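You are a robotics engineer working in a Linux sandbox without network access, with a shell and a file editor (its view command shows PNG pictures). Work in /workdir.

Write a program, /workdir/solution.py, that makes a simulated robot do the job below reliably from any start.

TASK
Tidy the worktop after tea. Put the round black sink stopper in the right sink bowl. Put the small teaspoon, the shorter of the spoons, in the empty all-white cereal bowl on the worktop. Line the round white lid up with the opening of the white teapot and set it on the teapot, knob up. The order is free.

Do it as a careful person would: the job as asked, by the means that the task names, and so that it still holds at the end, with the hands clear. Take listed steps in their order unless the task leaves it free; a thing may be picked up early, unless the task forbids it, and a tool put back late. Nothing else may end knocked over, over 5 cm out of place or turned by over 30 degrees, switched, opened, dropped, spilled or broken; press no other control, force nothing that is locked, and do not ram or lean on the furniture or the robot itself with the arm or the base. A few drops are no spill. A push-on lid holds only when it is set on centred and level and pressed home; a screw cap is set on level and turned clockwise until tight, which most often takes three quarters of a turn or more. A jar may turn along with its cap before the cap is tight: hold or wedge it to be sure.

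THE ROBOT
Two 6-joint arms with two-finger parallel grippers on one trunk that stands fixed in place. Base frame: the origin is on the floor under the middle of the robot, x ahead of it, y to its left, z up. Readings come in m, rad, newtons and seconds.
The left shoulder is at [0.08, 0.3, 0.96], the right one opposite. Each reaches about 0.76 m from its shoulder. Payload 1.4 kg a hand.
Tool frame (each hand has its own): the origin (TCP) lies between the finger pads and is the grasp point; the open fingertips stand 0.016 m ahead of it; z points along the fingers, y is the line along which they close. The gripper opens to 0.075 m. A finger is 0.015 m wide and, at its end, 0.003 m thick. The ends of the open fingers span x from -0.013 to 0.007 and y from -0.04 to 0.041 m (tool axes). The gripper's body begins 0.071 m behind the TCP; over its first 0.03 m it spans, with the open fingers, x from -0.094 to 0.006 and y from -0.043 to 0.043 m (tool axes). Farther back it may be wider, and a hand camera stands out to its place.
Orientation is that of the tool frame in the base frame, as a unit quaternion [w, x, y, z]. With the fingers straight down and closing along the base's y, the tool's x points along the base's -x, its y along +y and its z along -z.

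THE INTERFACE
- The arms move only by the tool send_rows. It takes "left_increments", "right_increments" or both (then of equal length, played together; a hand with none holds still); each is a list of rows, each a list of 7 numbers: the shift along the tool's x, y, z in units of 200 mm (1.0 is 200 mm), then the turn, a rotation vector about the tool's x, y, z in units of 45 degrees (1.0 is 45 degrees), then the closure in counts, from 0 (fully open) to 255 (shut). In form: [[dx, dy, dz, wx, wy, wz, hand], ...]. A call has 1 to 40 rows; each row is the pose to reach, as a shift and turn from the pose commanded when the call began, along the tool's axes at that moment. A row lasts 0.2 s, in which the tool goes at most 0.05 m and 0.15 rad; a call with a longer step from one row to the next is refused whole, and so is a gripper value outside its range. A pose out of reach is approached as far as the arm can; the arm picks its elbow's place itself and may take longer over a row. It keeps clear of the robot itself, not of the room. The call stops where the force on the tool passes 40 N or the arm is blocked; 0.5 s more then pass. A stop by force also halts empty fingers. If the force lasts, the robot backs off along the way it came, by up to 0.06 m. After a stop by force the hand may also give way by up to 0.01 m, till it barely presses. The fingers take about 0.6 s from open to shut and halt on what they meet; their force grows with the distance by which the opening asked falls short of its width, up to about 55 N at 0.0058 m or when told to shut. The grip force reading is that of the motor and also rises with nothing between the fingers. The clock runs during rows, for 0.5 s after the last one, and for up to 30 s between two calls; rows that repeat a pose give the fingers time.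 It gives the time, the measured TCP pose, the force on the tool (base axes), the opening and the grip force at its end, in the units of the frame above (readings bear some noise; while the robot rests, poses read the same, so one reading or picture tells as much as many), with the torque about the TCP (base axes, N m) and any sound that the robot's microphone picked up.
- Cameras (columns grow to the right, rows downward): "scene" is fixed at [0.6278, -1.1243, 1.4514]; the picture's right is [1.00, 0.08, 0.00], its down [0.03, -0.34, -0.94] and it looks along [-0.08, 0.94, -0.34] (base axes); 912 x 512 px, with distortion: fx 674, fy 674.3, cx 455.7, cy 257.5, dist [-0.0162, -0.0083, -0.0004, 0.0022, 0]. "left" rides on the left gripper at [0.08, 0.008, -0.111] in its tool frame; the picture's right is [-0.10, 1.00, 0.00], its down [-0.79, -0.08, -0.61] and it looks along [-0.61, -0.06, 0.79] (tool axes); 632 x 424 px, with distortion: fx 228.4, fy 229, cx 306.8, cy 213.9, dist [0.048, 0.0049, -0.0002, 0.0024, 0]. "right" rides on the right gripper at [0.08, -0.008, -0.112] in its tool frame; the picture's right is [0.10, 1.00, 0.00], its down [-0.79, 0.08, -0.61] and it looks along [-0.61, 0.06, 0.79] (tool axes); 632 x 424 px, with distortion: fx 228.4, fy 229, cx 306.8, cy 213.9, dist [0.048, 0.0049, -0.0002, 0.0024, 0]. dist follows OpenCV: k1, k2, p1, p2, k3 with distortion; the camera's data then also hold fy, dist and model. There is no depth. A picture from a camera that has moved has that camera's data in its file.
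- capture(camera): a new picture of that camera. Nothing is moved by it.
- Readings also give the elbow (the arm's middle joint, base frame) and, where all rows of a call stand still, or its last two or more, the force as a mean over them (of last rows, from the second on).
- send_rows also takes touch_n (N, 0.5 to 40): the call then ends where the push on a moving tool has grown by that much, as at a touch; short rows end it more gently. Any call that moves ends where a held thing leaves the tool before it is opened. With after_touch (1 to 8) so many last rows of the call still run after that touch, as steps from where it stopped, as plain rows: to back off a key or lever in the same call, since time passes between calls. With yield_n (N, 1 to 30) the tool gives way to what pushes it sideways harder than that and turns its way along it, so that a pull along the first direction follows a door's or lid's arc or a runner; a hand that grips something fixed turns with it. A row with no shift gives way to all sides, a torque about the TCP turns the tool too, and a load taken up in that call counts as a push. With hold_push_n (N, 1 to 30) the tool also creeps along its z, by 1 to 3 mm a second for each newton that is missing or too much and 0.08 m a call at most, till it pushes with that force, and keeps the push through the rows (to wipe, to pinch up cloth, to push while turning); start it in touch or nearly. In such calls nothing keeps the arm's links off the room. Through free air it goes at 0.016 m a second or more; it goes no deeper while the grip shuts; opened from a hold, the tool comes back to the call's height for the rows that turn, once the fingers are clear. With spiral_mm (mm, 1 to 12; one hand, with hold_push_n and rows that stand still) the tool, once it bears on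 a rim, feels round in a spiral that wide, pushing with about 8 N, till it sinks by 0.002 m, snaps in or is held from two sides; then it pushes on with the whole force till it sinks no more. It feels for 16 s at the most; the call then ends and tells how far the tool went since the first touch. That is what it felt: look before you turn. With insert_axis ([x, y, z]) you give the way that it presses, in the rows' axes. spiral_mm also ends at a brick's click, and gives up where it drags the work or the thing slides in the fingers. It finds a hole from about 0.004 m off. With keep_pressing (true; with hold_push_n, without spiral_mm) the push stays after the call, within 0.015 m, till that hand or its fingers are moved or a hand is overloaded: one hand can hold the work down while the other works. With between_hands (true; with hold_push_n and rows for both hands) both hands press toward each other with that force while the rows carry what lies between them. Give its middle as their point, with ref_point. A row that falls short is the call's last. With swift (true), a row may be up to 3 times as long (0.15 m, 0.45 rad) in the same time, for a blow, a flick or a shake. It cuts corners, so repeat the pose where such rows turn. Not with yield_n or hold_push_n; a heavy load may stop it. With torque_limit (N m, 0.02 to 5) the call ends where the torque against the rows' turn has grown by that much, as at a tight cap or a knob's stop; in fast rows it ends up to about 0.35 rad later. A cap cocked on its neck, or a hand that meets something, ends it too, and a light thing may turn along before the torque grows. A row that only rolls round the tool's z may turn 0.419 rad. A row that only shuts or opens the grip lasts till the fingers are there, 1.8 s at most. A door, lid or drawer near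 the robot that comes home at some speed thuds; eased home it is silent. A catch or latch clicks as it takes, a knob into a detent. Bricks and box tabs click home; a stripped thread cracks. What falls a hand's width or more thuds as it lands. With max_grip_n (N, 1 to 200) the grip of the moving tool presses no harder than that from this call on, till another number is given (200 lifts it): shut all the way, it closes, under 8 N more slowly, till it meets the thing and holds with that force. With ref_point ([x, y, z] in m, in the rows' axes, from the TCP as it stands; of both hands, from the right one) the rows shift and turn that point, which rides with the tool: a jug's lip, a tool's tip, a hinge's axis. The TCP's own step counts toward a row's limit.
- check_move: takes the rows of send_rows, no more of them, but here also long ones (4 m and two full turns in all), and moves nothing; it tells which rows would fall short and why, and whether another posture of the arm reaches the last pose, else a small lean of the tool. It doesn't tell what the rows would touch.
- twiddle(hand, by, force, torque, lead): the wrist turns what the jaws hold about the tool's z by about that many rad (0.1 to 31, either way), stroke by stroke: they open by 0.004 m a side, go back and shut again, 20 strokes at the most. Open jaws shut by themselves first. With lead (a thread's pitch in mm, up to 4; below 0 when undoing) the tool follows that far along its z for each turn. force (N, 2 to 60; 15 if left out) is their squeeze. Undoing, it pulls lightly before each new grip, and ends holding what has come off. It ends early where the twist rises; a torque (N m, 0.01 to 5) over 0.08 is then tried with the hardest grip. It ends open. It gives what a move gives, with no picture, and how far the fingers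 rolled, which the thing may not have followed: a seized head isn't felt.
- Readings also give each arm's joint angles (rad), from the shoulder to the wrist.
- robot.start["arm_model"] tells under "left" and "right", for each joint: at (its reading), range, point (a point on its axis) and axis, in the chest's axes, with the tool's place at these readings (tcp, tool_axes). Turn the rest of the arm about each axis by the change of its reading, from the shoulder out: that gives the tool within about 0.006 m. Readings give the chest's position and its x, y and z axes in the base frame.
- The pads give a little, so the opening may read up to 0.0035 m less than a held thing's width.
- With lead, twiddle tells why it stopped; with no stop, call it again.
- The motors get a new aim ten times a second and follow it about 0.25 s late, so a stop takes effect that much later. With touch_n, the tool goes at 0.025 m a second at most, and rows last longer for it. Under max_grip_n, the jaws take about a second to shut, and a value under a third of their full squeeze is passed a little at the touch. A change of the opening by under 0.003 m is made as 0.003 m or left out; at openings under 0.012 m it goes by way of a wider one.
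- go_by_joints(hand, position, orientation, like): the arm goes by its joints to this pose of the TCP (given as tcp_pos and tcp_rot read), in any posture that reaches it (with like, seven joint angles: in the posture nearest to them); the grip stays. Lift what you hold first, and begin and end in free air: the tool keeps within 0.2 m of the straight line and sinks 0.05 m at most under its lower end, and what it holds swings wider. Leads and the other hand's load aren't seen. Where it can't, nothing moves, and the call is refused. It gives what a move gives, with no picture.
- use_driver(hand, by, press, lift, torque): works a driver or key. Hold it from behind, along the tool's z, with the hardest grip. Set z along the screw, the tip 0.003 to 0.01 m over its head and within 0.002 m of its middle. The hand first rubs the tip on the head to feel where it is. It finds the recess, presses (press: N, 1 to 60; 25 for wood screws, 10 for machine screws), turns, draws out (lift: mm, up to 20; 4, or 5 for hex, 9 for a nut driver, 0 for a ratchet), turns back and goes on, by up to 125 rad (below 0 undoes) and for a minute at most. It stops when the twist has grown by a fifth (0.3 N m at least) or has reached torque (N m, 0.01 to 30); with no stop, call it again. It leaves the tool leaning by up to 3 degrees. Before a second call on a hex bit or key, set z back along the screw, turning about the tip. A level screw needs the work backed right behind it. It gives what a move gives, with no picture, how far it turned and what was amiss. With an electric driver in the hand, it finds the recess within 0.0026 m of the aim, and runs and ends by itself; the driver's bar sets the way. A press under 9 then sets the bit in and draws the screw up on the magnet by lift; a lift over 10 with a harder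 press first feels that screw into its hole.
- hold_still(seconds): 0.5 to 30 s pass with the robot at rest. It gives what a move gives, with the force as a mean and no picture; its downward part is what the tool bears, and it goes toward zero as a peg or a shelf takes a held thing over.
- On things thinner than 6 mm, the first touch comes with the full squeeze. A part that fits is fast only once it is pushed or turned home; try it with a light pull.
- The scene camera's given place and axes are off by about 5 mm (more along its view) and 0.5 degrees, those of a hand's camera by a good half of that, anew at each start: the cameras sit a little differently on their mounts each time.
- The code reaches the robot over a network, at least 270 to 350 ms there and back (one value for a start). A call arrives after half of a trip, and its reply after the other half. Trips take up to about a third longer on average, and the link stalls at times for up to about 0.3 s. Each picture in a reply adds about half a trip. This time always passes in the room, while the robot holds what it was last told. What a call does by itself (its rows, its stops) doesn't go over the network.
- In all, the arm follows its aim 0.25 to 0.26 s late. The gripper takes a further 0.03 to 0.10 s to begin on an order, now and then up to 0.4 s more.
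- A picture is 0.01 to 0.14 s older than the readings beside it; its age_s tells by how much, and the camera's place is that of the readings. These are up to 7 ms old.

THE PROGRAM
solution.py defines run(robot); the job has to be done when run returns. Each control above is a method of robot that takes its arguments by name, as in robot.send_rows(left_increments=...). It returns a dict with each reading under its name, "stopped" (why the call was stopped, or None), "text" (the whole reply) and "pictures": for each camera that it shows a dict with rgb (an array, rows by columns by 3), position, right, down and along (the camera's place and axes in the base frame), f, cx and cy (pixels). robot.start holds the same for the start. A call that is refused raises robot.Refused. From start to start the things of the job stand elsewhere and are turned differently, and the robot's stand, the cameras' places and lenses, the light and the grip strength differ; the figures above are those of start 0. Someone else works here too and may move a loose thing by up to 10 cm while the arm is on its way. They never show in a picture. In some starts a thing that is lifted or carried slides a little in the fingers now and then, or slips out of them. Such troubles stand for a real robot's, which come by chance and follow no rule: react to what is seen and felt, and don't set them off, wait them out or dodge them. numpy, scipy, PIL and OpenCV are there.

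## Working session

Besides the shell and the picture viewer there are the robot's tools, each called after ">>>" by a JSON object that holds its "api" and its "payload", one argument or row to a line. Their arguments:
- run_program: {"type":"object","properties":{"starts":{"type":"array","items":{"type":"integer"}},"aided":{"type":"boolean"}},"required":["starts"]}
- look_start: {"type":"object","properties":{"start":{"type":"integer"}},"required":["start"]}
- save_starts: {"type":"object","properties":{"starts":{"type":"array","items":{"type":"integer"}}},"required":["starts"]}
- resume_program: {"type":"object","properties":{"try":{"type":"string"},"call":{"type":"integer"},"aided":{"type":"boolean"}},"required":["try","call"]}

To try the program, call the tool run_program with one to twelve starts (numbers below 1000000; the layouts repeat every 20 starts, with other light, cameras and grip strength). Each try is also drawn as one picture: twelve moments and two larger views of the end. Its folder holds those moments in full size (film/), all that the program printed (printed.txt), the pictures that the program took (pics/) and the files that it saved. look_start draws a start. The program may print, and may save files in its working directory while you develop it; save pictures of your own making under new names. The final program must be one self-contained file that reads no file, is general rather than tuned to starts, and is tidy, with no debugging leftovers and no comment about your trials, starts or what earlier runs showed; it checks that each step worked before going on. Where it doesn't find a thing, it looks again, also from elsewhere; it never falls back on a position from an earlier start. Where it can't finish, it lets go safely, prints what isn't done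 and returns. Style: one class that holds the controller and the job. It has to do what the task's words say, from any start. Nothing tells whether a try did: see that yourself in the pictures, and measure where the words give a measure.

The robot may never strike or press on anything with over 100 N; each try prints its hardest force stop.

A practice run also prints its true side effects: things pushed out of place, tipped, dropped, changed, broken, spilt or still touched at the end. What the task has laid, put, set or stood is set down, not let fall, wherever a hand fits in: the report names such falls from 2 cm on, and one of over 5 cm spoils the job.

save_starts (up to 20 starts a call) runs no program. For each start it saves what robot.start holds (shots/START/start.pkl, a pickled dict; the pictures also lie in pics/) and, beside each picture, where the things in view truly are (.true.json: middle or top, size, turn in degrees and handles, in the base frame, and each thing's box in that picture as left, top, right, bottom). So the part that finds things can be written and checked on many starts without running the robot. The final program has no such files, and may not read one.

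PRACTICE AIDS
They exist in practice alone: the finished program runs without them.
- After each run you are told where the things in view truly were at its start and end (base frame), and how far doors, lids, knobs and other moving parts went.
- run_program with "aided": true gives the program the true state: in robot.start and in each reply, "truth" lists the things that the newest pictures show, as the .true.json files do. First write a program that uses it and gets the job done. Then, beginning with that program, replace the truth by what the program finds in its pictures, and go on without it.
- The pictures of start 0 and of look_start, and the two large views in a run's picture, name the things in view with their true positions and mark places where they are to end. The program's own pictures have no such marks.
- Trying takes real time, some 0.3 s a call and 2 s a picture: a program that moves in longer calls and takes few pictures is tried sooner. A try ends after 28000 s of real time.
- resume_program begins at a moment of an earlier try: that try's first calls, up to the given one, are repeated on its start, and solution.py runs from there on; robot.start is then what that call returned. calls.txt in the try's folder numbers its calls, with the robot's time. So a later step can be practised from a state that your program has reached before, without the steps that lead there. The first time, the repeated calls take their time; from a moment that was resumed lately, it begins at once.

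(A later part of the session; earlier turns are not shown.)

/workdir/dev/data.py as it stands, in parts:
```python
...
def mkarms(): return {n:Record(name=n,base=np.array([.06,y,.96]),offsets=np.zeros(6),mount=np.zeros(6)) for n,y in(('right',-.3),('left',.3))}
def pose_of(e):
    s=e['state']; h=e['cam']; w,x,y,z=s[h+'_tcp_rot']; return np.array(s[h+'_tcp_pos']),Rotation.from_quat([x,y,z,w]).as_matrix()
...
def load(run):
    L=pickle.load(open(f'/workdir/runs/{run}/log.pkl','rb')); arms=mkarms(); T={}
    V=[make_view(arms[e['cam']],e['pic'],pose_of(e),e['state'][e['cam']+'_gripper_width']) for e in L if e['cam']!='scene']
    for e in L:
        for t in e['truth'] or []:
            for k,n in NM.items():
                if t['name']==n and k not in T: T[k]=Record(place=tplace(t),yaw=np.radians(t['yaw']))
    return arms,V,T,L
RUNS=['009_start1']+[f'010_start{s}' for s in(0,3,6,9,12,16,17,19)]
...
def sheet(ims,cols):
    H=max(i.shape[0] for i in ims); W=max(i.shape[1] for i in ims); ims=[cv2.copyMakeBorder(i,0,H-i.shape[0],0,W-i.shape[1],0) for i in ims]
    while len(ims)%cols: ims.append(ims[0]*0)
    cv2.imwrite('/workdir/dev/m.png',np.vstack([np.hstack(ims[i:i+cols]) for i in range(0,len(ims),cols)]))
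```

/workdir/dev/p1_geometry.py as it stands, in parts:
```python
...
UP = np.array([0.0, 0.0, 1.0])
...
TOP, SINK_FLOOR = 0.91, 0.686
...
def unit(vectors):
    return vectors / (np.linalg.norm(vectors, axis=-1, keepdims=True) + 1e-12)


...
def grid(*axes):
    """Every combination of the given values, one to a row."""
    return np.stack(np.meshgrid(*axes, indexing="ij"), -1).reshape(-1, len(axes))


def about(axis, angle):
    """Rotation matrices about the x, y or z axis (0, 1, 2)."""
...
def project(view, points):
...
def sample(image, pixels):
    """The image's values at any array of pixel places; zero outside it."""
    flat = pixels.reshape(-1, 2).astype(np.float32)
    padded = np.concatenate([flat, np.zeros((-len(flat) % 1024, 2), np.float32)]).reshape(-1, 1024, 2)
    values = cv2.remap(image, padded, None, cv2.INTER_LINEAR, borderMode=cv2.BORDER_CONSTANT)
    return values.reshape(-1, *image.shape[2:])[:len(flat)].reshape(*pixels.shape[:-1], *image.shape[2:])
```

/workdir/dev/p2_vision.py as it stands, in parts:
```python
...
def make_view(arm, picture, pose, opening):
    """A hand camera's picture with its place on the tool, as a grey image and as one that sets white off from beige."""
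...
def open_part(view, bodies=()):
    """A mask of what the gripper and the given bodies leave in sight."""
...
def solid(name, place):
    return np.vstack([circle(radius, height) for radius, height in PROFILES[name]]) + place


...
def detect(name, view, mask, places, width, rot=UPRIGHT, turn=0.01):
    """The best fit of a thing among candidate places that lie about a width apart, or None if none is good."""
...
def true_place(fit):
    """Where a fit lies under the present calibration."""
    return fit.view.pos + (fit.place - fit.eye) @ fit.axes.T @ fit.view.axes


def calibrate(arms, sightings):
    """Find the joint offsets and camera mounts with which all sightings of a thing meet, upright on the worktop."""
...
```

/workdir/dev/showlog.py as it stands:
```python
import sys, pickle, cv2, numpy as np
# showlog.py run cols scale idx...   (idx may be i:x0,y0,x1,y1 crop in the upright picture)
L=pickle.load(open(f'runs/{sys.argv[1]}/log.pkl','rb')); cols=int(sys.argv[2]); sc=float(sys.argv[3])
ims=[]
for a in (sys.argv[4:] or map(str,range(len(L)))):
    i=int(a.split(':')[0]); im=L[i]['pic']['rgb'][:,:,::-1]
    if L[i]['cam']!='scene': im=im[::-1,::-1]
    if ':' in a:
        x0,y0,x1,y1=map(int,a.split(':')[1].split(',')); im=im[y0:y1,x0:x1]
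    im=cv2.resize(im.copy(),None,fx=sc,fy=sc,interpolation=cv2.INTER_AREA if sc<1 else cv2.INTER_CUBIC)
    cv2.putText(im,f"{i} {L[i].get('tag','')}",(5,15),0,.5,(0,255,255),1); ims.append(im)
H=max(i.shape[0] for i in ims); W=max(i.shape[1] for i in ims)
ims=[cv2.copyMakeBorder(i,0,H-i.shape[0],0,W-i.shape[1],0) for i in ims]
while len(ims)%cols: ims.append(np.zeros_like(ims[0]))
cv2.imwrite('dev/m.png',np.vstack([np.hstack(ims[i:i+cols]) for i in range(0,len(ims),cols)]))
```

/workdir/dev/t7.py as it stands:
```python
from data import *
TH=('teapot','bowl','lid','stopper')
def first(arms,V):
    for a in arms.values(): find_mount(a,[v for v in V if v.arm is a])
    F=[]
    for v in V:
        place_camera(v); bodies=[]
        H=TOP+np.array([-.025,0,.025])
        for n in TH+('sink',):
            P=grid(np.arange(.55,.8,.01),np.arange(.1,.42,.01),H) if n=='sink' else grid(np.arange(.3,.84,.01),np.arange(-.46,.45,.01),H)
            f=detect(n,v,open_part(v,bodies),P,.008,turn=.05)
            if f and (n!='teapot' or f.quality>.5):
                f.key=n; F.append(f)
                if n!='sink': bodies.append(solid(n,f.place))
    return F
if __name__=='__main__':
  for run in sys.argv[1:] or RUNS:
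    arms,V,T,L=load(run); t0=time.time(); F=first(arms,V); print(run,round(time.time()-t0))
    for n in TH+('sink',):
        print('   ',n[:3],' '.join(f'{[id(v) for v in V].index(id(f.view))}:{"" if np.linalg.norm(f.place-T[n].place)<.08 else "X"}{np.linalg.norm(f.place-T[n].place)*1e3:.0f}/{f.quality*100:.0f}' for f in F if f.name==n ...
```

View /workdir/dev/m.png

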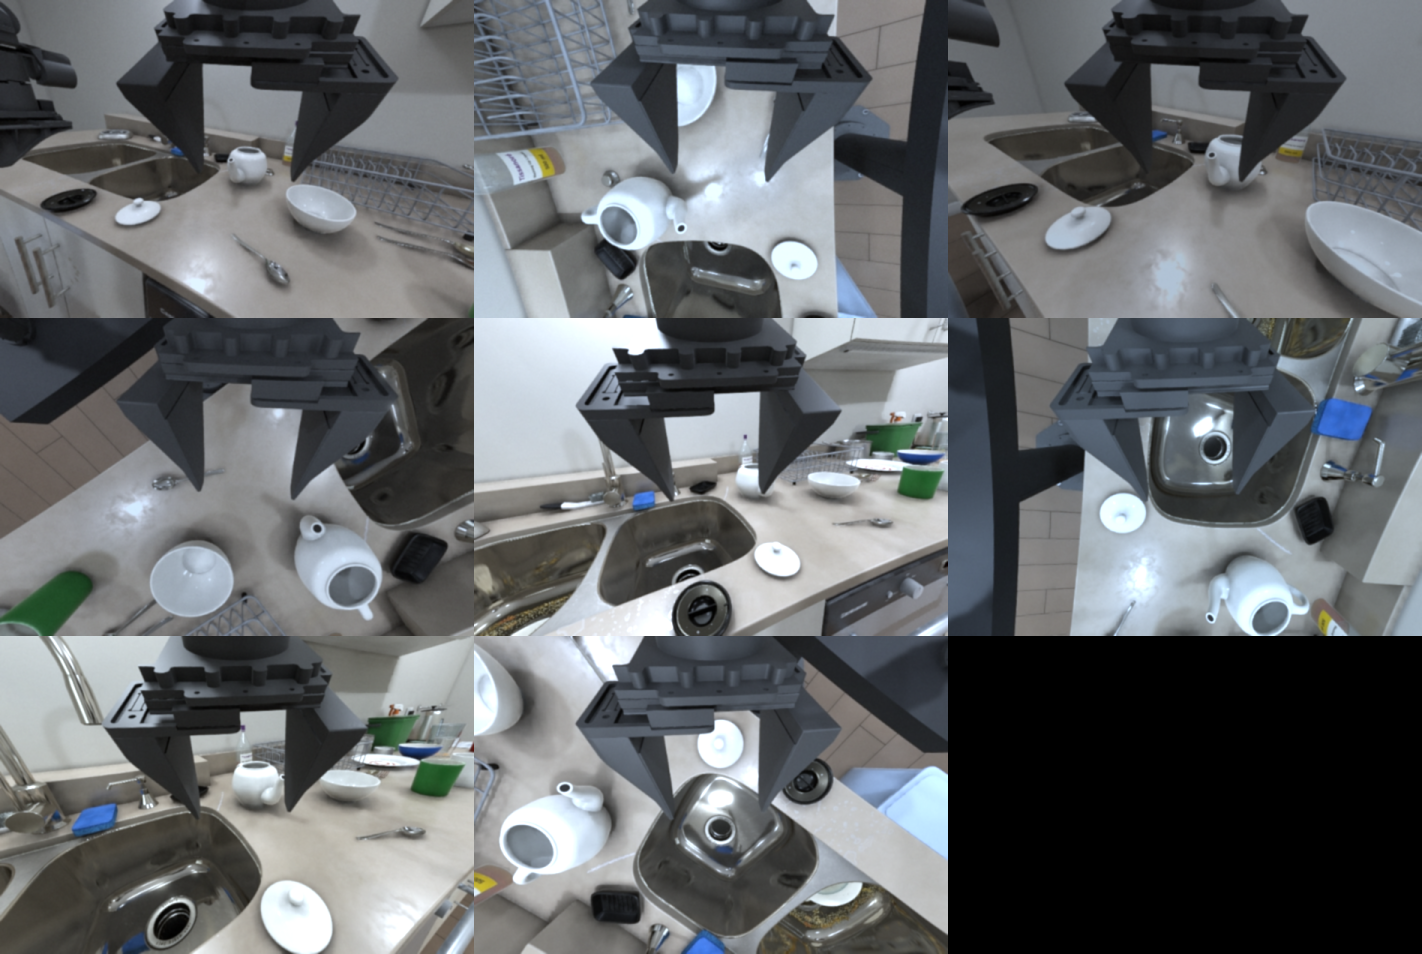

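```bash
cd /workdir/dev; export OMP_NUM_THREADS=1; cat > t9.py <<'E'
from t7 import *
import os
def getfirst(run):
    fn=f'/workdir/dev/cache_{run}.pkl'
    if os.path.exists(fn): return pickle.load(open(fn,'rb'))
    arms,V,T,L=load(run); F=first(arms,V); pickle.dump((arms,V,T,F),open(fn,'wb')); return arms,V,T,F
def agreed(fits,within):
    if not fits: return []
    P=np.array([true_place(f) for f in fits]); near=np.linalg.norm(P[:,None]-P,axis=-1)<within
    votes=near@np.array([f.worth for f in fits])**3
    return [f for f,n in zip(fits,near[votes.argmax()]) if n]
def around(place,span,step):
    s=np.arange(-span,span+1e-6,step); return place+grid(s,s,[0])
def survey(arms,V,F,verbose=None):
    S=[];taken=[]
    for n in ('sink',)+TH:
        g=agreed([f for f in F if f.key==n and all(np.linalg.norm((true_place(f)-p)[:2])>r for p,r in taken)],.07)
        if g:
            S+=g; taken.append((np.median([true_place(f) for f in g],0),.15 if n=='sink' else .08))
    A=list(arms.values())
    P=calibrate(A,S)
    if verbose: verbose(P,S)
    for span,w in((.03,.006),(.012,.004)):
        S=[]
        for v in V:
            for n,p in P.items():
                near=[solid(m,q) for m,q in P.items() if m not in(n,'sink') and (n=='sink' or np.linalg.norm(q-v.pos)<np.linalg.norm(p-v.pos))]
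                f=detect('worktop' if n=='sink' else n,v,open_part(v,near),around(p,span,w),w,turn=.02)
                if f: f.key=n; S.append(f)
        P=calibrate(A,S)
        if verbose: verbose(P,S)
    return P,S
if __name__=='__main__':
  for run in sys.argv[1:] or RUNS:
    arms,V,T,F=getfirst(run); t0=time.time(); print(run)
    def vb(P,S):
        print('  ',len(S),' '.join(f'{n[:3]}({(p-T[n].place)[0]*1e3:.0f},{(p-T[n].place)[1]*1e3:.0f})' for n,p in P.items()),f'{time.time()-t0:.0f}s')
    P,S=survey(arms,V,F,vb)
    print('    ',*[np.degrees(a.offsets).round(1) for a in arms.values()], 'res mm',np.sort([np.linalg.norm(true_place(f)-P[f.key])*1e3 for f in S if f.key!='sink']).round().astype(int)[::3])
    pickle.dump((arms,V,T,P,S),open(f'/workdir/dev/cal_{run}.pkl','wb'))
E
(python t9.py 009_start1 010_start0 010_start3 010_start6 010_start9 > o1.txt 2>&1 &) ; python t9.py 010_start12 010_start16 010_start17 010_start19 > o2.txt 2>&1; sleep 25; cat o1.txt o2.txt
```

```text
009_start1
   26 sin(-12,5) tea(-8,5) bow(-6,4) lid(-9,4) sto(-10,6) 0s
   31 sin(-12,3) tea(-10,1) bow(-10,1) lid(-10,1) sto(-10,2) 2s
   32 sin(-11,4) tea(-10,2) bow(-9,2) lid(-10,2) sto(-10,4) 3s
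     [-0.   0.   0.6  2.2 -0.4 -3. ] [ 0.5  0.9 -1.   4.2 -0.   0.9] res mm [0 1 1 1 2 2 3 5]
010_start0
   24 sin(5,-2) tea(3,-4) bow(3,-3) lid(3,-1) sto(4,1) 0s
   35 sin(4,3) bow(6,-0) lid(5,0) sto(6,2) tea(5,0) 2s
   34 sin(4,2) bow(5,-0) lid(5,0) sto(5,2) tea(4,0) 4s
     [ 0.3  0.8 -1.1  0.4  0.7 -4.5] [-0.1 -0.  -0.5 -0.5 -0.4  3.1] res mm [ 0  1  1  1  1  2  3  7 20]
010_start3
   25 sin(-1,3) tea(-1,-1) bow(-2,-0) lid(-1,2) sto(0,6) 0s
   31 sin(-3,1) tea(-3,-1) bow(-2,-1) lid(-2,1) sto(-1,2) 2s
   31 sin(-3,2) tea(-2,-0) bow(-2,-0) lid(-2,1) sto(-1,2) 4s
     [-0.   0.1  0.2  0.9  0.5 -2.4] [ 0.3  0.6 -1.   1.7 -0.2 -0.9] res mm [1 1 1 2 2 2 3 8]
010_start6
   21 sin(10,-5) tea(10,-8) bow(5,-8) lid(9,-6) sto(12,-0) 0s
   31 sin(11,-3) bow(8,-6) lid(10,-3) sto(13,-1) tea(9,-5) 2s
   33 sin(12,-5) bow(8,-9) lid(11,-5) sto(14,-3) tea(10,-7) 4s
     [-1.7  2.3 -3.   2.8 -0.8 -2.9] [-0.5 -1.9  1.8 -5.2  0.9 -0.6] res mm [ 1  2  3  3  4  4  5  7 25]
010_start9
   22 sin(5,2) tea(5,1) bow(6,0) lid(5,-1) sto(5,-1) 0s
   32 sin(7,2) tea(7,0) bow(7,-0) lid(7,-0) sto(7,0) 2s
   33 sin(7,2) tea(8,0) bow(8,0) lid(7,0) sto(8,1) 3s
     [-0.2  0.7 -1.1  0.   0.6 -0.8] [-0.6 -0.1 -0.6 -1.5 -1.5  1.7] res mm [ 0  1  1  2  2  4  5 10 28]
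010_start12
   20 sin(-15,-2) tea(-12,-2) bow(-14,-2) lid(-12,1) sto(-11,3) 0s
   34 sin(-13,1) tea(-11,-0) bow(-12,-1) lid(-11,1) sto(-11,1) 2s
   34 sin(-11,-1) tea(-11,-2) bow(-12,-2) lid(-11,-1) sto(-10,-0) 3s
     [-0.2  0.4  0.3  3.1  0.8 -1.9] [-0.1  0.2 -0.2  3.  -0.5 -1.6] res mm [ 1  1  1  1  1  2  3  4 11]
010_start16
   27 sin(1,0) tea(3,-2) bow(1,-1) lid(2,-1) sto(3,2) 0s
   32 sin(2,1) bow(2,-1) lid(2,-0) sto(3,2) tea(3,-1) 2s
   32 sin(3,0) bow(2,-1) lid(3,-0) sto(2,1) tea(3,-1) 3s
     [-0.1  0.9 -1.1  1.1  0.9 -0.3] [-0.3 -0.2 -0.2 -0.4 -0.5  0.5] res mm [0 1 1 1 2 2 4 7]
010_start17
   26 sin(-5,9) tea(-1,3) bow(-0,4) lid(-2,3) sto(-3,4) 0s
   34 sin(-3,4) tea(-1,1) bow(-2,2) lid(-3,2) sto(-2,3) 2s
   35 sin(-4,6) tea(-1,3) bow(-1,3) lid(-2,3) sto(-2,4) 3s
     [-0.   0.2  0.   0.9 -0.3 -0.8] [-0.2  0.3 -0.5  1.6 -1.7  1.9] res mm [0 1 1 1 1 2 2 2 6]
010_start19
   26 sin(-10,-5) tea(-3,-4) bow(-4,-4) lid(-3,-2) sto(-2,-1) 0s
   34 sin(-4,1) bow(-3,-1) lid(-3,1) sto(-3,1) tea(-3,-0) 2s
   34 sin(-4,2) bow(-2,-1) lid(-3,1) sto(-3,2) tea(-2,-0) 3s
     [-0.8  0.8 -0.7  2.8 -0.6  0.2] [-0.1 -0.6  0.7  0.3 -0.3  0.4] res mm [ 1  1  1  2  2  2  4  5 24]
```

```bash
cd /workdir/dev; export OMP_NUM_THREADS=1
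cat > t10.py <<'E'
from data import *
ims=[]
for run in RUNS:
    arms,V,T,P,S=pickle.load(open(f'cal_{run}.pkl','rb'))
    d=np.mean([P[n]-T[n].place for n in('bowl','lid','teapot')],0); t=T['spoon']
    for v in V:
        g=grid(np.arange(-.05,.05,.001),np.arange(-.095,.095,.001),[.007]).reshape(100,190,3)[...,[1,0,2]]@about(2,t.yaw).T+t.place+d
        u=project(v,g); im=sample(v.rgb,u)*(.4+.6*sample(open_part(v),u))[...,None]
        ims.append(np.clip(im[...,::-1]*130,0,255).astype(np.uint8))
sheet(ims,8)
E
python t10.py
```

```text
(no output)
```

View /workdir/dev/m.png

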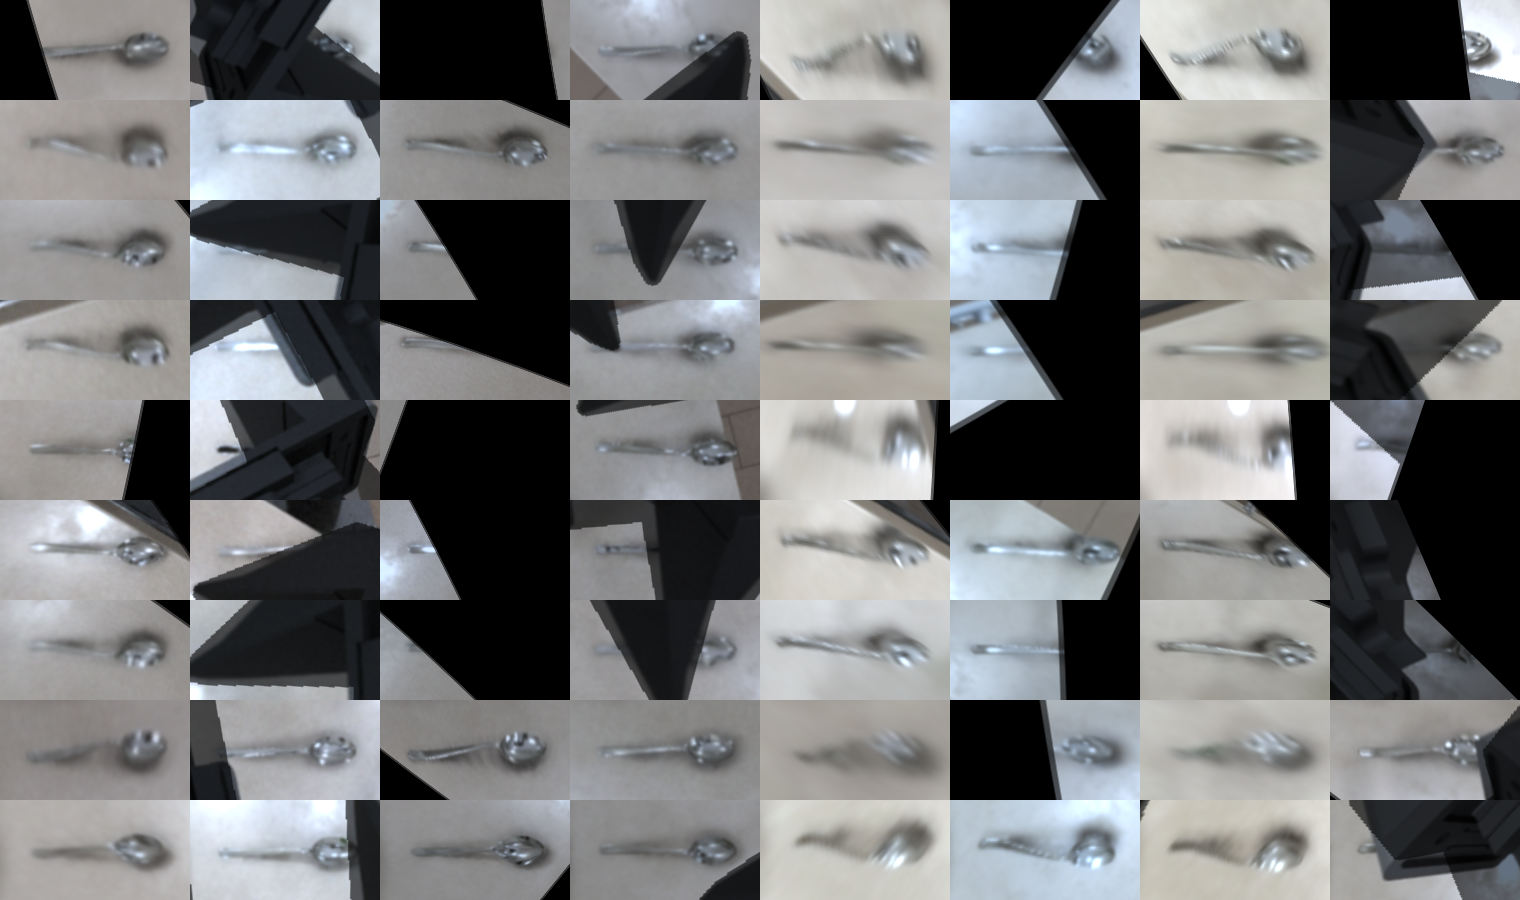

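```bash
cd /workdir/dev; export OMP_NUM_THREADS=1; cat > t10.py <<'E'
from data import *
ims=[]
for run in RUNS:
    arms,V,T,P,S=pickle.load(open(f'cal_{run}.pkl','rb'))
    t=T['stopper']; row=[]
    for f in sorted([f for f in S if f.name=='stopper'],key=lambda f:np.linalg.norm(f.eye-f.place))[:4]:
        v=f.view
        g=grid(np.arange(-.05,.05,.0008),np.arange(-.05,.05,.0008),[.012]).reshape(125,125,3)[...,[1,0,2]]@about(2,t.yaw).T+true_place(f)
        u=project(v,g); im=sample(v.rgb,u)*(.4+.6*sample(open_part(v),u))[...,None]
        im=np.clip(im[...,::-1]**.7*200,0,255).astype(np.uint8).copy(); e=f.eye-f.place
        cv2.putText(im,f'{np.linalg.norm(e):.2f} {np.degrees(np.arcsin(unit(e)[2])):.0f}',(2,12),0,.4,(0,0,255),1)
        row.append(im)
    while len(row)<4: row.append(row[0]*0)
    ims+=row
sheet(ims,12)
E
python t10.py; cd ..; python - <<'E'
import pickle
for r in ['003_start0','003_start7','006_start0','007_start0']:
    L=pickle.load(open(f'runs/{r}/log.pkl','rb')); print(r,[(i,e['cam'][0],e.get('tag')) for i,e in enumerate(L)])
E
```

```text
003_start0 [(0, 'r', ''), (1, 'r', ''), (2, 'r', ''), (3, 'r', ''), (4, 'r', ''), (5, 'r', ''), (6, 'r', ''), (7, 'r', ''), (8, 'r', ''), (9, 'r', ''), (10, 'r', ''), (11, 'r', ''), (12, 'r', ''), (13, 'r', ''), (14, 'l', ''), (15, 'l', ''), (16, 'l', ''), (17, 'l', ''), (18, 'l', ''), (19, 'l', ''), (20, 'l', ''), (21, 'l', ''), (22, 's', '')]
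003_start7 [(0, 'r', ''), (1, 'r', ''), (2, 'r', ''), (3, 'r', ''), (4, 'r', ''), (5, 'r', ''), (6, 'r', ''), (7, 'r', ''), (8, 'r', ''), (9, 'r', ''), (10, 'r', ''), (11, 'r', ''), (12, 'r', ''), (13, 'r', ''), (14, 'l', ''), (15, 'l', ''), (16, 'l', ''), (17, 'l', ''), (18, 'l', ''), (19, 'l', ''), (20, 'l', ''), (21, 'l', ''), (22, 's', '')]
006_start0 [(0, 'r', 'first'), (1, 's', 'first'), (2, 'r', 'pre'), (3, 's', 'pre'), (4, 'r', 'around'), (5, 's', 'around'), (6, 'r', 'gripped'), (7, 's', 'gripped'), (8, 'r', 'lifted'), (9, 's', 'lifted'), (10, 'r', 'near'), (11, 's', 'near'), (12, 'r', 'hover'), (13, 's', 'hover'), (14, 'r', 'hover2'), (15, 's', 'hover2'), (16, 'r', 'down'), (17, 's', 'down'), (18, 'r', 'open'), (19, 's', 'open'), (20, 'r', 'hover'), (21, 's', 'hover'), (22, 'r', 'hover2'), (23, 's', 'hover2'), (24, 'r', 'down'), (25, 's', 'down'), (26, 'r', 'open'), (27, 's', 'open'), (28, 'r', 'hover'), (29, 's', 'hover'), (30, 'r', 'hover2'), (31, 's', 'hover2'), (32, 'r', 'down'), (33, 's', 'down'), (34, 'r', 'open'), (35, 's', 'open'), (36, 'r', 'hover'), (37, 's', 'hover'), (38, 'r', 'hover2'), (39, 's', 'hover2'), (40, 'r', 'down'), (41, 's', 'down'), (42, 'r', 'open'), (43, 's', 'open'), (44, 'r', 'hover'), (45, 's', 'hover'), (46, 'r', 'hover2'), (47, 's', 'hover2'), (48, 'r', 'down'), (49, 's', 'down'), (50, 'r', 'open'), (51, 's', 'open'), (52, 'r', 'hover'), (53, 's', 'hover'), (54, 'r', 'hover2'), (55, 's', 'hover2'), (56, 'r', 'down'), (57, 's', 'down'), (58, 'r', 'open'), (59, 's', 'open')]
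007_start0 [(0, 'l', 'first'), (1, 'l', 'above'), (2, 'l', 'low'), (3, 'l', 'down'), (4, 'l', 'gripped'), (5, 'l', 'lifted'), (6, 's', ''), (7, 'r', 'first'), (8, 'r', 'above'), (9, 'r', 'low'), (10, 'r', 'down'), (11, 'r', 'gripped'), (12, 'r', 'lifted'), (13, 's', '')]
```

View /workdir/dev/m.png

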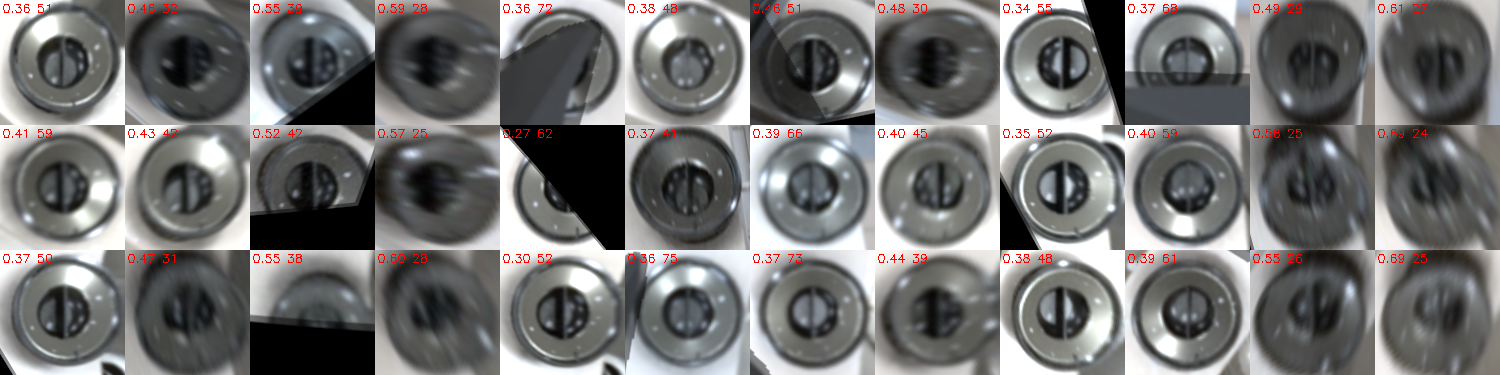

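```bash
cd /workdir/dev; export OMP_NUM_THREADS=1; cat > p3_marks.py <<'E'
from p2_vision import *

# The teaspoon from its handle's end to its head's tip: distance from its middle, half width, height.
SPOON = np.array([[-.066, .003, .002], [-.055, .003, .002], [-.043, .003, .003], [-.03, .002, .004], [-.018, .002, .007],
                  [-.006, .002, .01], [.006, .002, .012], [.018, .002, .012],
                  [.03, .007, .01], [.039, .011, .009], [.048, .012, .009], [.057, .01, .009], [.065, .005, .009]])
YAWS = np.radians(np.arange(0, 360, 6))


def busyness(view):
    """From 0 on the smooth worktop to 1 on edges and glints."""
    shade = np.log(view.grey + 0.1)
    slope = cv2.GaussianBlur(np.hypot(cv2.Sobel(shade, -1, 1, 0), cv2.Sobel(shade, -1, 0, 1)), (0, 0), 0.8) ** 2
    return slope / (slope + 9 * np.median(slope) + 0.01)


def spoon_match(views, masks, places, rots):
    """How much busier the pictures are on the spoon than beside it and beyond its ends, at each of the given poses."""
    inner = np.stack([SPOON * [1, side, 1] for side in (-1, 0, 1)], 1)
    outer = np.stack([(SPOON + [0, gap, 0]) * [1, side, 1] for side, gap in ((-1, .012), (1, .012))], 1)
    ends = np.array([[-.082, 0, .002], [-.09, 0, .002], [.082, 0, .009], [.09, 0, .009]])
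    points = places[:, None] + np.vstack([inner.reshape(-1, 3), outer.reshape(-1, 3), ends]) @ rots.transpose(0, 2, 1)
    total, weight = 0, 0.5
    for view, mask in zip(views, masks):
        busy, seen = np.moveaxis(sample(np.dstack([busyness(view), mask]), project(view, points)), -1, 0)
        seen = seen * (0.4 / np.linalg.norm(places - view.pos, axis=1, keepdims=True)) ** 3
        total, weight = total + busy * seen, weight + seen
    busy, unseen = total / weight, 0.5 / weight
    on = busy[:, :39].reshape(-1, 13, 3).mean(-1) + 0.3 * unseen[:, :39].reshape(-1, 13, 3).mean(-1)
    beside = (busy + 0.3 * unseen)[:, 39:]
    ridge = on - beside[:, :26].reshape(-1, 13, 2).mean(-1)
    handle, head = ridge[:, :8].mean(-1), ridge[:, 8:].mean(-1)
    return (handle + head + np.minimum(handle, head)) / 3 - 0.2 * beside[:, 26:].mean(-1)


def detect_spoon(views, masks, places):
    """The teaspoon's best pose on the worktop, from candidate places about 8 mm apart."""
    def match(poses):
        return spoon_match(views, masks, np.c_[poses[:, :2], np.full(len(poses), TOP)], about(2, poses[:, 2]))

    middles = places + 0.009 * UP
    busy = np.max([sample(cv2.dilate(busyness(view), np.ones((5, 5))) * mask, project(view, middles)) for view, mask in zip(views, masks)], 0)
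    places = places[np.argsort(-busy)[:1200]]
    poses = np.c_[np.repeat(places[:, :2], len(YAWS) // 2, 0), np.tile(YAWS[::2], len(places))]
    scores = np.concatenate([match(part) for part in np.array_split(poses, len(poses) // 4000 + 1)])
    poses = poses[np.argsort(-scores)[:40]]
    for size in (1, 1, 0.5, 0.5, 0.25, 0.25):
        trials = poses[:, None] + size * grid(*[[-1, 0, 1]] * 3) * [0.004, 0.004, 0.08]
        scores = match(trials.reshape(-1, 3)).reshape(len(poses), -1)
        poses = trials[np.arange(len(poses)), scores.argmax(1)]
    x, y, yaw = poses[scores.max(1).argmax()]
    return Record(place=np.array([x, y, TOP]), rot=about(2, yaw), quality=scores.max())


def direction(fits):
    """How a thing is turned, give or take half a turn: by the stopper's fin, or by the teapot's spout and handle."""
    rots, scores = about(2, YAWS[:30]).transpose(0, 2, 1)[:, None], 0
    for fit in fits:
        view, place = fit.view, true_place(fit)
        if fit.name == "stopper":
            patch = grid(np.arange(-.014, .0141, .002), np.arange(-.006, .0061, .001), [.013]).reshape(15, 13, 3)
            shade = np.log(sample(view.grey, project(view, place + patch @ rots)) + 0.05)
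            score = abs(np.diff(shade, axis=2).mean(1)).mean(1)
        else:
            line = np.array([[.085, 0, .05], [.1, 0, .07], [.11, 0, .085], [.12, 0, .1], [.095, 0, .09], [.115, 0, .065]])
            patch = np.vstack([line, line * [-1, 1, 1]])[:, None] + np.outer([0, -1, 1], [0, .028, 0])
            white = sample(view.white, project(view, place + patch @ rots))
            score = np.tanh((white[..., :1] - white[..., 1:]).min(-1) / 0.2).mean(1)
        scores = scores + score * unit(view.pos - place)[2] ** 3 / np.linalg.norm(view.pos - place) ** 2
    return about(2, YAWS[np.argmax(scores)])
E
cat > t11.py <<'E'
from data import *
from p3_marks import *
import time
def yaw(r): return np.arctan2(r[1,0],r[0,0])
def wrap(a,p): return np.degrees((a+p/2)%p-p/2)
for run in RUNS:
    arms,V,T,P,S=pickle.load(open(f'cal_{run}.pkl','rb')); t0=time.time()
    d=np.mean([P[n]-T[n].place for n in('bowl','lid','teapot')],0); t=T['spoon']
    M=[open_part(v,[solid(n,p) for n,p in P.items() if n!='sink']) for v in V]
    G=grid(np.arange(-.28,.15,.008),np.arange(-.72,.2,.008),[0])+P['sink']
    G=G[(G[:,1]<P['sink'][1]-.2)|(G[:,0]<P['sink'][0]-.2)]
    s=detect_spoon(V,M,G); e=(s.place-t.place-d)@about(2,t.yaw)
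    print(run,f'spoon {e[:2]*1e3} {wrap(yaw(s.rot)-t.yaw,2*np.pi):.0f} q{s.quality:.2f}', end=' ')
    s2=detect_spoon(V,M,G[np.linalg.norm(G-s.place,axis=1)>.09]); print(f'next q{s2.quality:.2f}',s2.place[:2], end=' ')
    print(f"fin {wrap(yaw(direction([f for f in S if f.name=='stopper']))-T['stopper'].yaw-np.pi/2,np.pi):.0f} pot {wrap(yaw(direction([f for f in S if f.name=='teapot']))-T['teapot'].yaw,np.pi):.0f} {time.time()-t0:.0f}s")
    out=[]
    for v,m in zip(V,M):
        s=detect_spoon([v],[m],G); out.append(f'{np.linalg.norm(s.place-t.place-d)*1e3:.0f}/{s.quality:.2f}')
    print('     ',*out)
E
python t11.py
```

```text
009_start1 spoon [6.019 0.76 ] 0 q0.38 next q0.21 [ 0.573 -0.028] fin -1 pot 6 4s
      6/0.31 211/0.13 245/0.24 5/0.29 491/0.19 227/0.18 234/0.22 194/0.22
010_start0 spoon [ 6.246 -1.35 ] 0 q0.41 next q0.20 [0.631 0.016] fin -2 pot 0 4s
      7/0.22 6/0.34 3/0.38 6/0.22 534/0.16 271/0.22 8/0.22 199/0.14
010_start3 spoon [ 4.701 -1.92 ] 2 q0.40 next q0.17 [ 0.777 -0.151] fin -1 pot 2 3s
      7/0.35 210/0.18 260/0.21 2/0.24 291/0.22 73/0.14 20/0.23 244/0.14
010_start6 spoon [-1.8   -4.386] -1 q0.37 next q0.14 [ 0.504 -0.35 ] fin -3 pot 0 3s
      7/0.28 22/0.22 252/0.21 4/0.28 417/0.12 311/0.15 523/0.23 508/0.17
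010_start9 spoon [-3.753  0.647] -0 q0.37 next q0.17 [ 0.602 -0.024] fin -2 pot 5 3s
      28/0.23 98/0.20 244/0.24 2/0.31 537/0.22 312/0.19 258/0.18 114/0.15
010_start12 spoon [-1.762  0.74 ] 0 q0.43 next q0.21 [ 0.603 -0.403] fin 1 pot 0 3s
      1/0.36 133/0.14 217/0.18 348/0.22 3/0.21 4/0.22 2/0.29 447/0.20
010_start16 spoon [ 4.381 -1.965] 3 q0.38 next q0.18 [0.352 0.175] fin 0 pot -1 3s
      5/0.28 77/0.14 172/0.17 334/0.16 513/0.23 69/0.14 1/0.31 447/0.11
010_start17 spoon [4.823 0.622] -1 q0.40 next q0.17 [0.45  0.171] fin -2 pot -2 3s
      6/0.25 5/0.24 4/0.43 5/0.33 373/0.17 247/0.15 477/0.25 72/0.18
010_start19 spoon [1.836 3.637] 2 q0.42 next q0.20 [ 0.665 -0.445] fin -6 pot 2 3s
      2/0.21 6/0.36 7/0.42 6/0.32 285/0.21 14/0.20 10/0.22 39/0.16
```

```bash
cd /workdir; export OMP_NUM_THREADS=1
python dev/showlog.py 006_start0 3 .8 0 2 4 8 12 16; python - <<'E'
import pickle,numpy as np
L=pickle.load(open('runs/006_start0/log.pkl','rb'))
for i in (0,2,4,8,12,16): print(i,np.round(L[i]['state']['right_tcp_pos'],3),np.round(L[i]['pic']['position'],3))
E
```

```text
0 [ 0.33  -0.148  1.047] [ 0.193 -0.149  1.036]
2 [ 0.397 -0.018  0.954] [ 0.273 -0.019  0.895]
4 [ 0.437 -0.017  0.946] [ 0.314 -0.018  0.887]
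8 [ 0.435 -0.02   0.965] [ 0.31  -0.022  0.908]
12 [ 0.7   -0.01   1.084] [ 0.588 -0.062  1.024]
16 [ 0.702 -0.011  1.066] [ 0.59  -0.062  1.005]
```

View /workdir/dev/m.png

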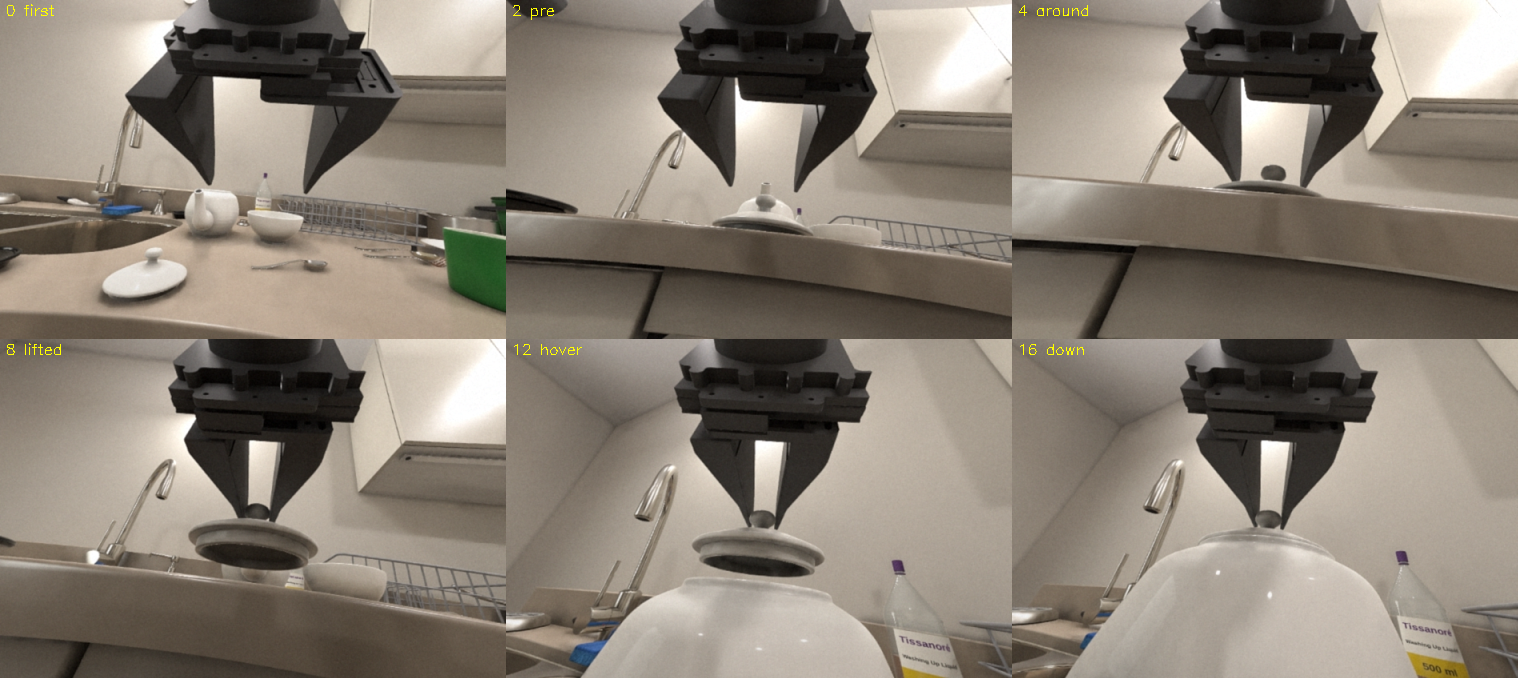

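```bash
cd /workdir/dev; export OMP_NUM_THREADS=1; cat > t12.py <<'E'
from data import *
L=pickle.load(open('/workdir/runs/006_start0/log.pkl','rb')); arms=mkarms()
ims=[]
for i in (8,10,12):
    e=L[i]; v=make_view(arms['right'],e['pic'],pose_of(e),e['state']['right_gripper_width'])
    r=v.rgb+.05
    ch=[v.grey*130,v.white*130,128+600*np.log(r[...,2]/r[...,0])]
    for c in ch: ims.append(cv2.cvtColor(np.clip(c,0,255).astype(np.uint8)[::-1,::-1][180:424,110:520],cv2.COLOR_GRAY2BGR))
sheet([cv2.resize(i,None,fx=1.25,fy=1.25) for i in ims],3)
E
python t12.py
```

```text
(no output)
```

View /workdir/dev/m.png

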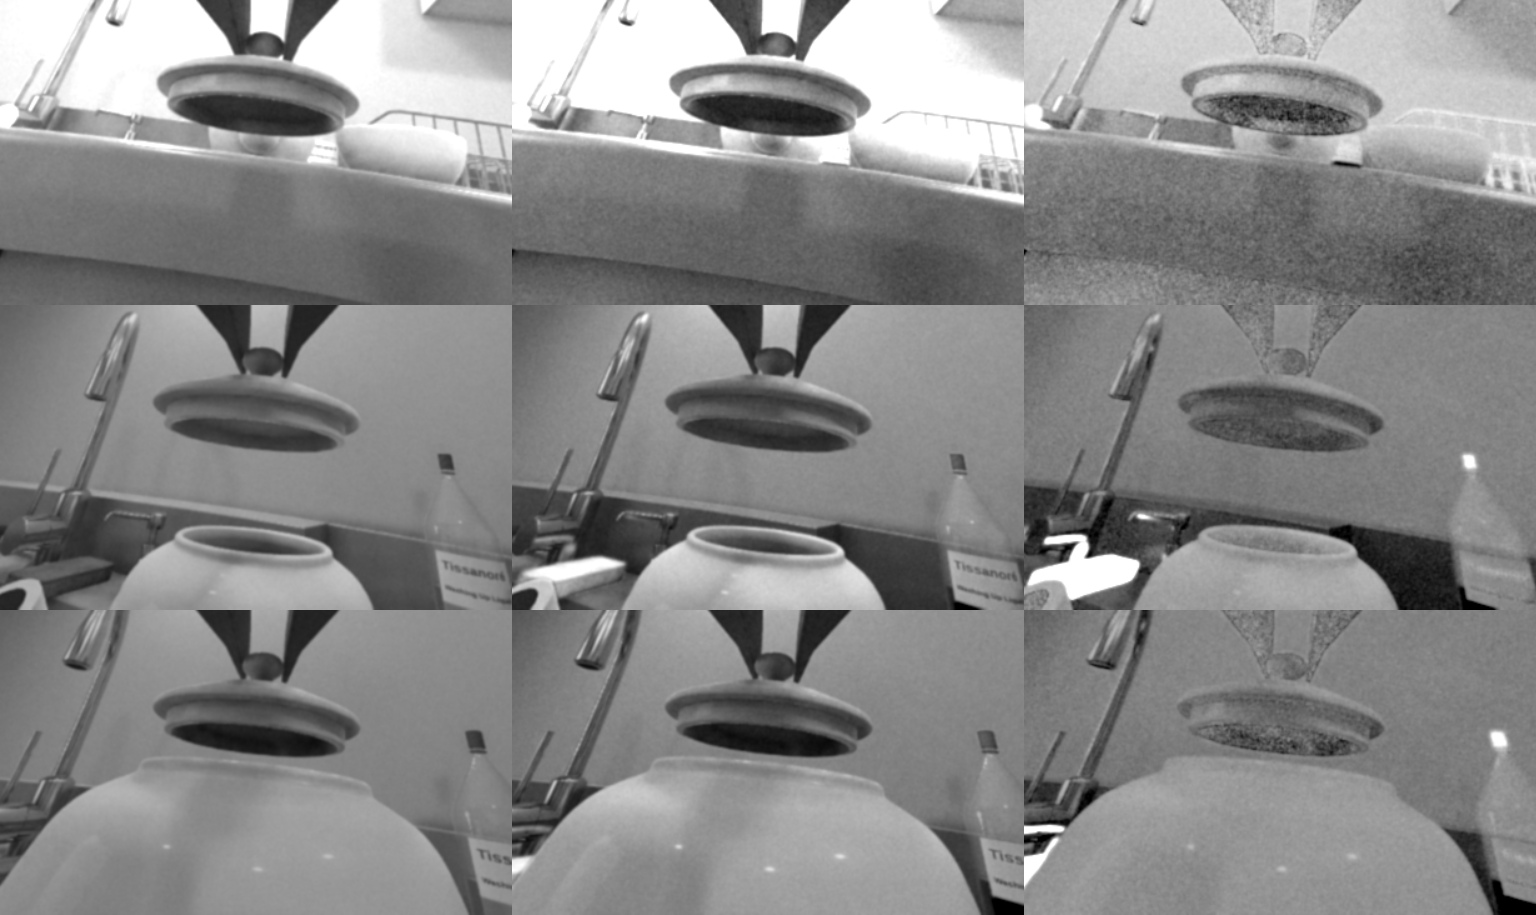

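```bash
cd /workdir/dev; export OMP_NUM_THREADS=1
python - <<'E'
import pickle
s=pickle.load(open('/workdir/shots/0/start.pkl','rb')); print([k for k in s]); print(s['chest position'])
import numpy as np
print({tuple(np.round(pickle.load(open(f'/workdir/shots/{i}/start.pkl','rb'))['chest position'],3)) for i in range(20)})
E
cat ../runs/007_start0/calls.txt | head -8; cat list.py; ls ../shots/0 ../shots/0/pics; grep -h -i "reach" ../runs/*/printed.txt | head -5; grep -h -i "stopped" ../runs/*/printed.txt | cut -c1-300 | head
```

```text
['stopped', 'text', 'clock', 'left_tcp_pos', 'left_tcp_rot', 'left_contact_force', 'left_wrist_torque', 'left_gripper_width', 'left_grasp_force', 'left_joint angles', 'left_elbow', 'right_tcp_pos', 'right_tcp_rot', 'right_contact_force', 'right_wrist_torque', 'right_gripper_width', 'right_grasp_force', 'right_joint angles', 'right_elbow', 'chest position', 'chest axes', 'pictures', 'arm_model']
[0.0001, -0.0001, 0.96]
{(np.float64(0.0), np.float64(-0.0), np.float64(0.96))}
1 1.7 s send_rows
2 3.4 s send_rows
3 5.3 s send_rows
4 5.6 s capture
5 6.2 s capture
6 9.5 s send_rows
7 10.6 s send_rows
8 11.7 s send_rows
import pickle, json, numpy as np, cv2
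for s in range(20):
    d=pickle.load(open(f'shots/{s}/start.pkl','rb'))
    t=json.load(open(f'shots/{s}/pics/000_scene.true.json'))['things']
    p=d['pictures']['scene']
    print(s,'cam',p['position'],p['f'],'L',d['left_tcp_pos'],'R',d['right_tcp_pos'], 'hf', d['pictures']['left']['f'],d['pictures']['left']['rgb'].shape)
    o=[]
    for x in t:
        if 'centre' not in x: o.append(str(x)); continue
        if 'dishwasher' in x['name'] and 'door' not in x['name']: continue
        o.append(f"{x['name'].replace('sink ','').replace('cupboard ','').replace('dirty ','')} {x['centre'][0]},{x['centre'][1]} {x.get('yaw','')}")
    print('   ',' | '.join(o))
../shots/0:
pics
start.pkl

../shots/0/pics:
000_left.json
000_left.png
000_left.true.json
000_right.json
000_right.png
000_right.true.json
000_scene.json
000_scene.png
000_scene.true.json
right hand out of reach, approached as far as the arm can: row 6 (row 6: joint 4 at its end (1 is at the shoulder); short by 0.016 m and 0.0 rad)
dict_keys(['stopped', 'text', 'clock', 'left_tcp_pos', 'left_tcp_rot', 'left_contact_force', 'left_wrist_torque', 'left_gripper_width', 'left_grasp_force', 'left_joint angles', 'left_elbow', 'right_tcp_pos', 'right_tcp_rot', 'right_contact_force', 'right_wrist_torque', 'right_gripper_width', 'right_grasp_force', 'right_joint angles', 'right_elbow', 'right hand out of reach, approached as far as the arm can', "right joints allow a turn about the tool's z of", 'chest position', 'chest axes', 'truth', 'pictures'])
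left hand would fall short: row 1 (row 1: joint 4 at its end (1 is at the shoulder); short by 0.37 m and 0.0 rad; no clear posture reaches the last pose from here)
UNREACH [ 0.45 -0.15  1.13] 0.004184420078984566
UNREACH [ 0.532 -0.207  0.967] 0.03479487017892437
dict_keys(['stopped', 'text', 'clock', 'left_tcp_pos', 'left_tcp_rot', 'left_contact_force', 'left_wrist_torque', 'left_gripper_width', 'left_grasp_force', 'left_joint angles', 'left_elbow', 'right_tcp_pos', 'right_tcp_rot', 'right_contact_force', 'right_wrist_torque', 'right_gripper_width', 'right_
   >> ["stopped in row 2 (right hand): the force on the tool changed by as much as was asked; the commanded pose now lies on the row's line, as far along as the tool got"]
   >> ["stopped in row 2 (right hand): the force on the tool changed by as much as was asked; the commanded pose now lies on the row's line, as far along as the tool got"]
   >> ["stopped in row 3 (right hand): the force on the tool changed by as much as was asked; the commanded pose now lies on the row's line, as far along as the tool got"]
```

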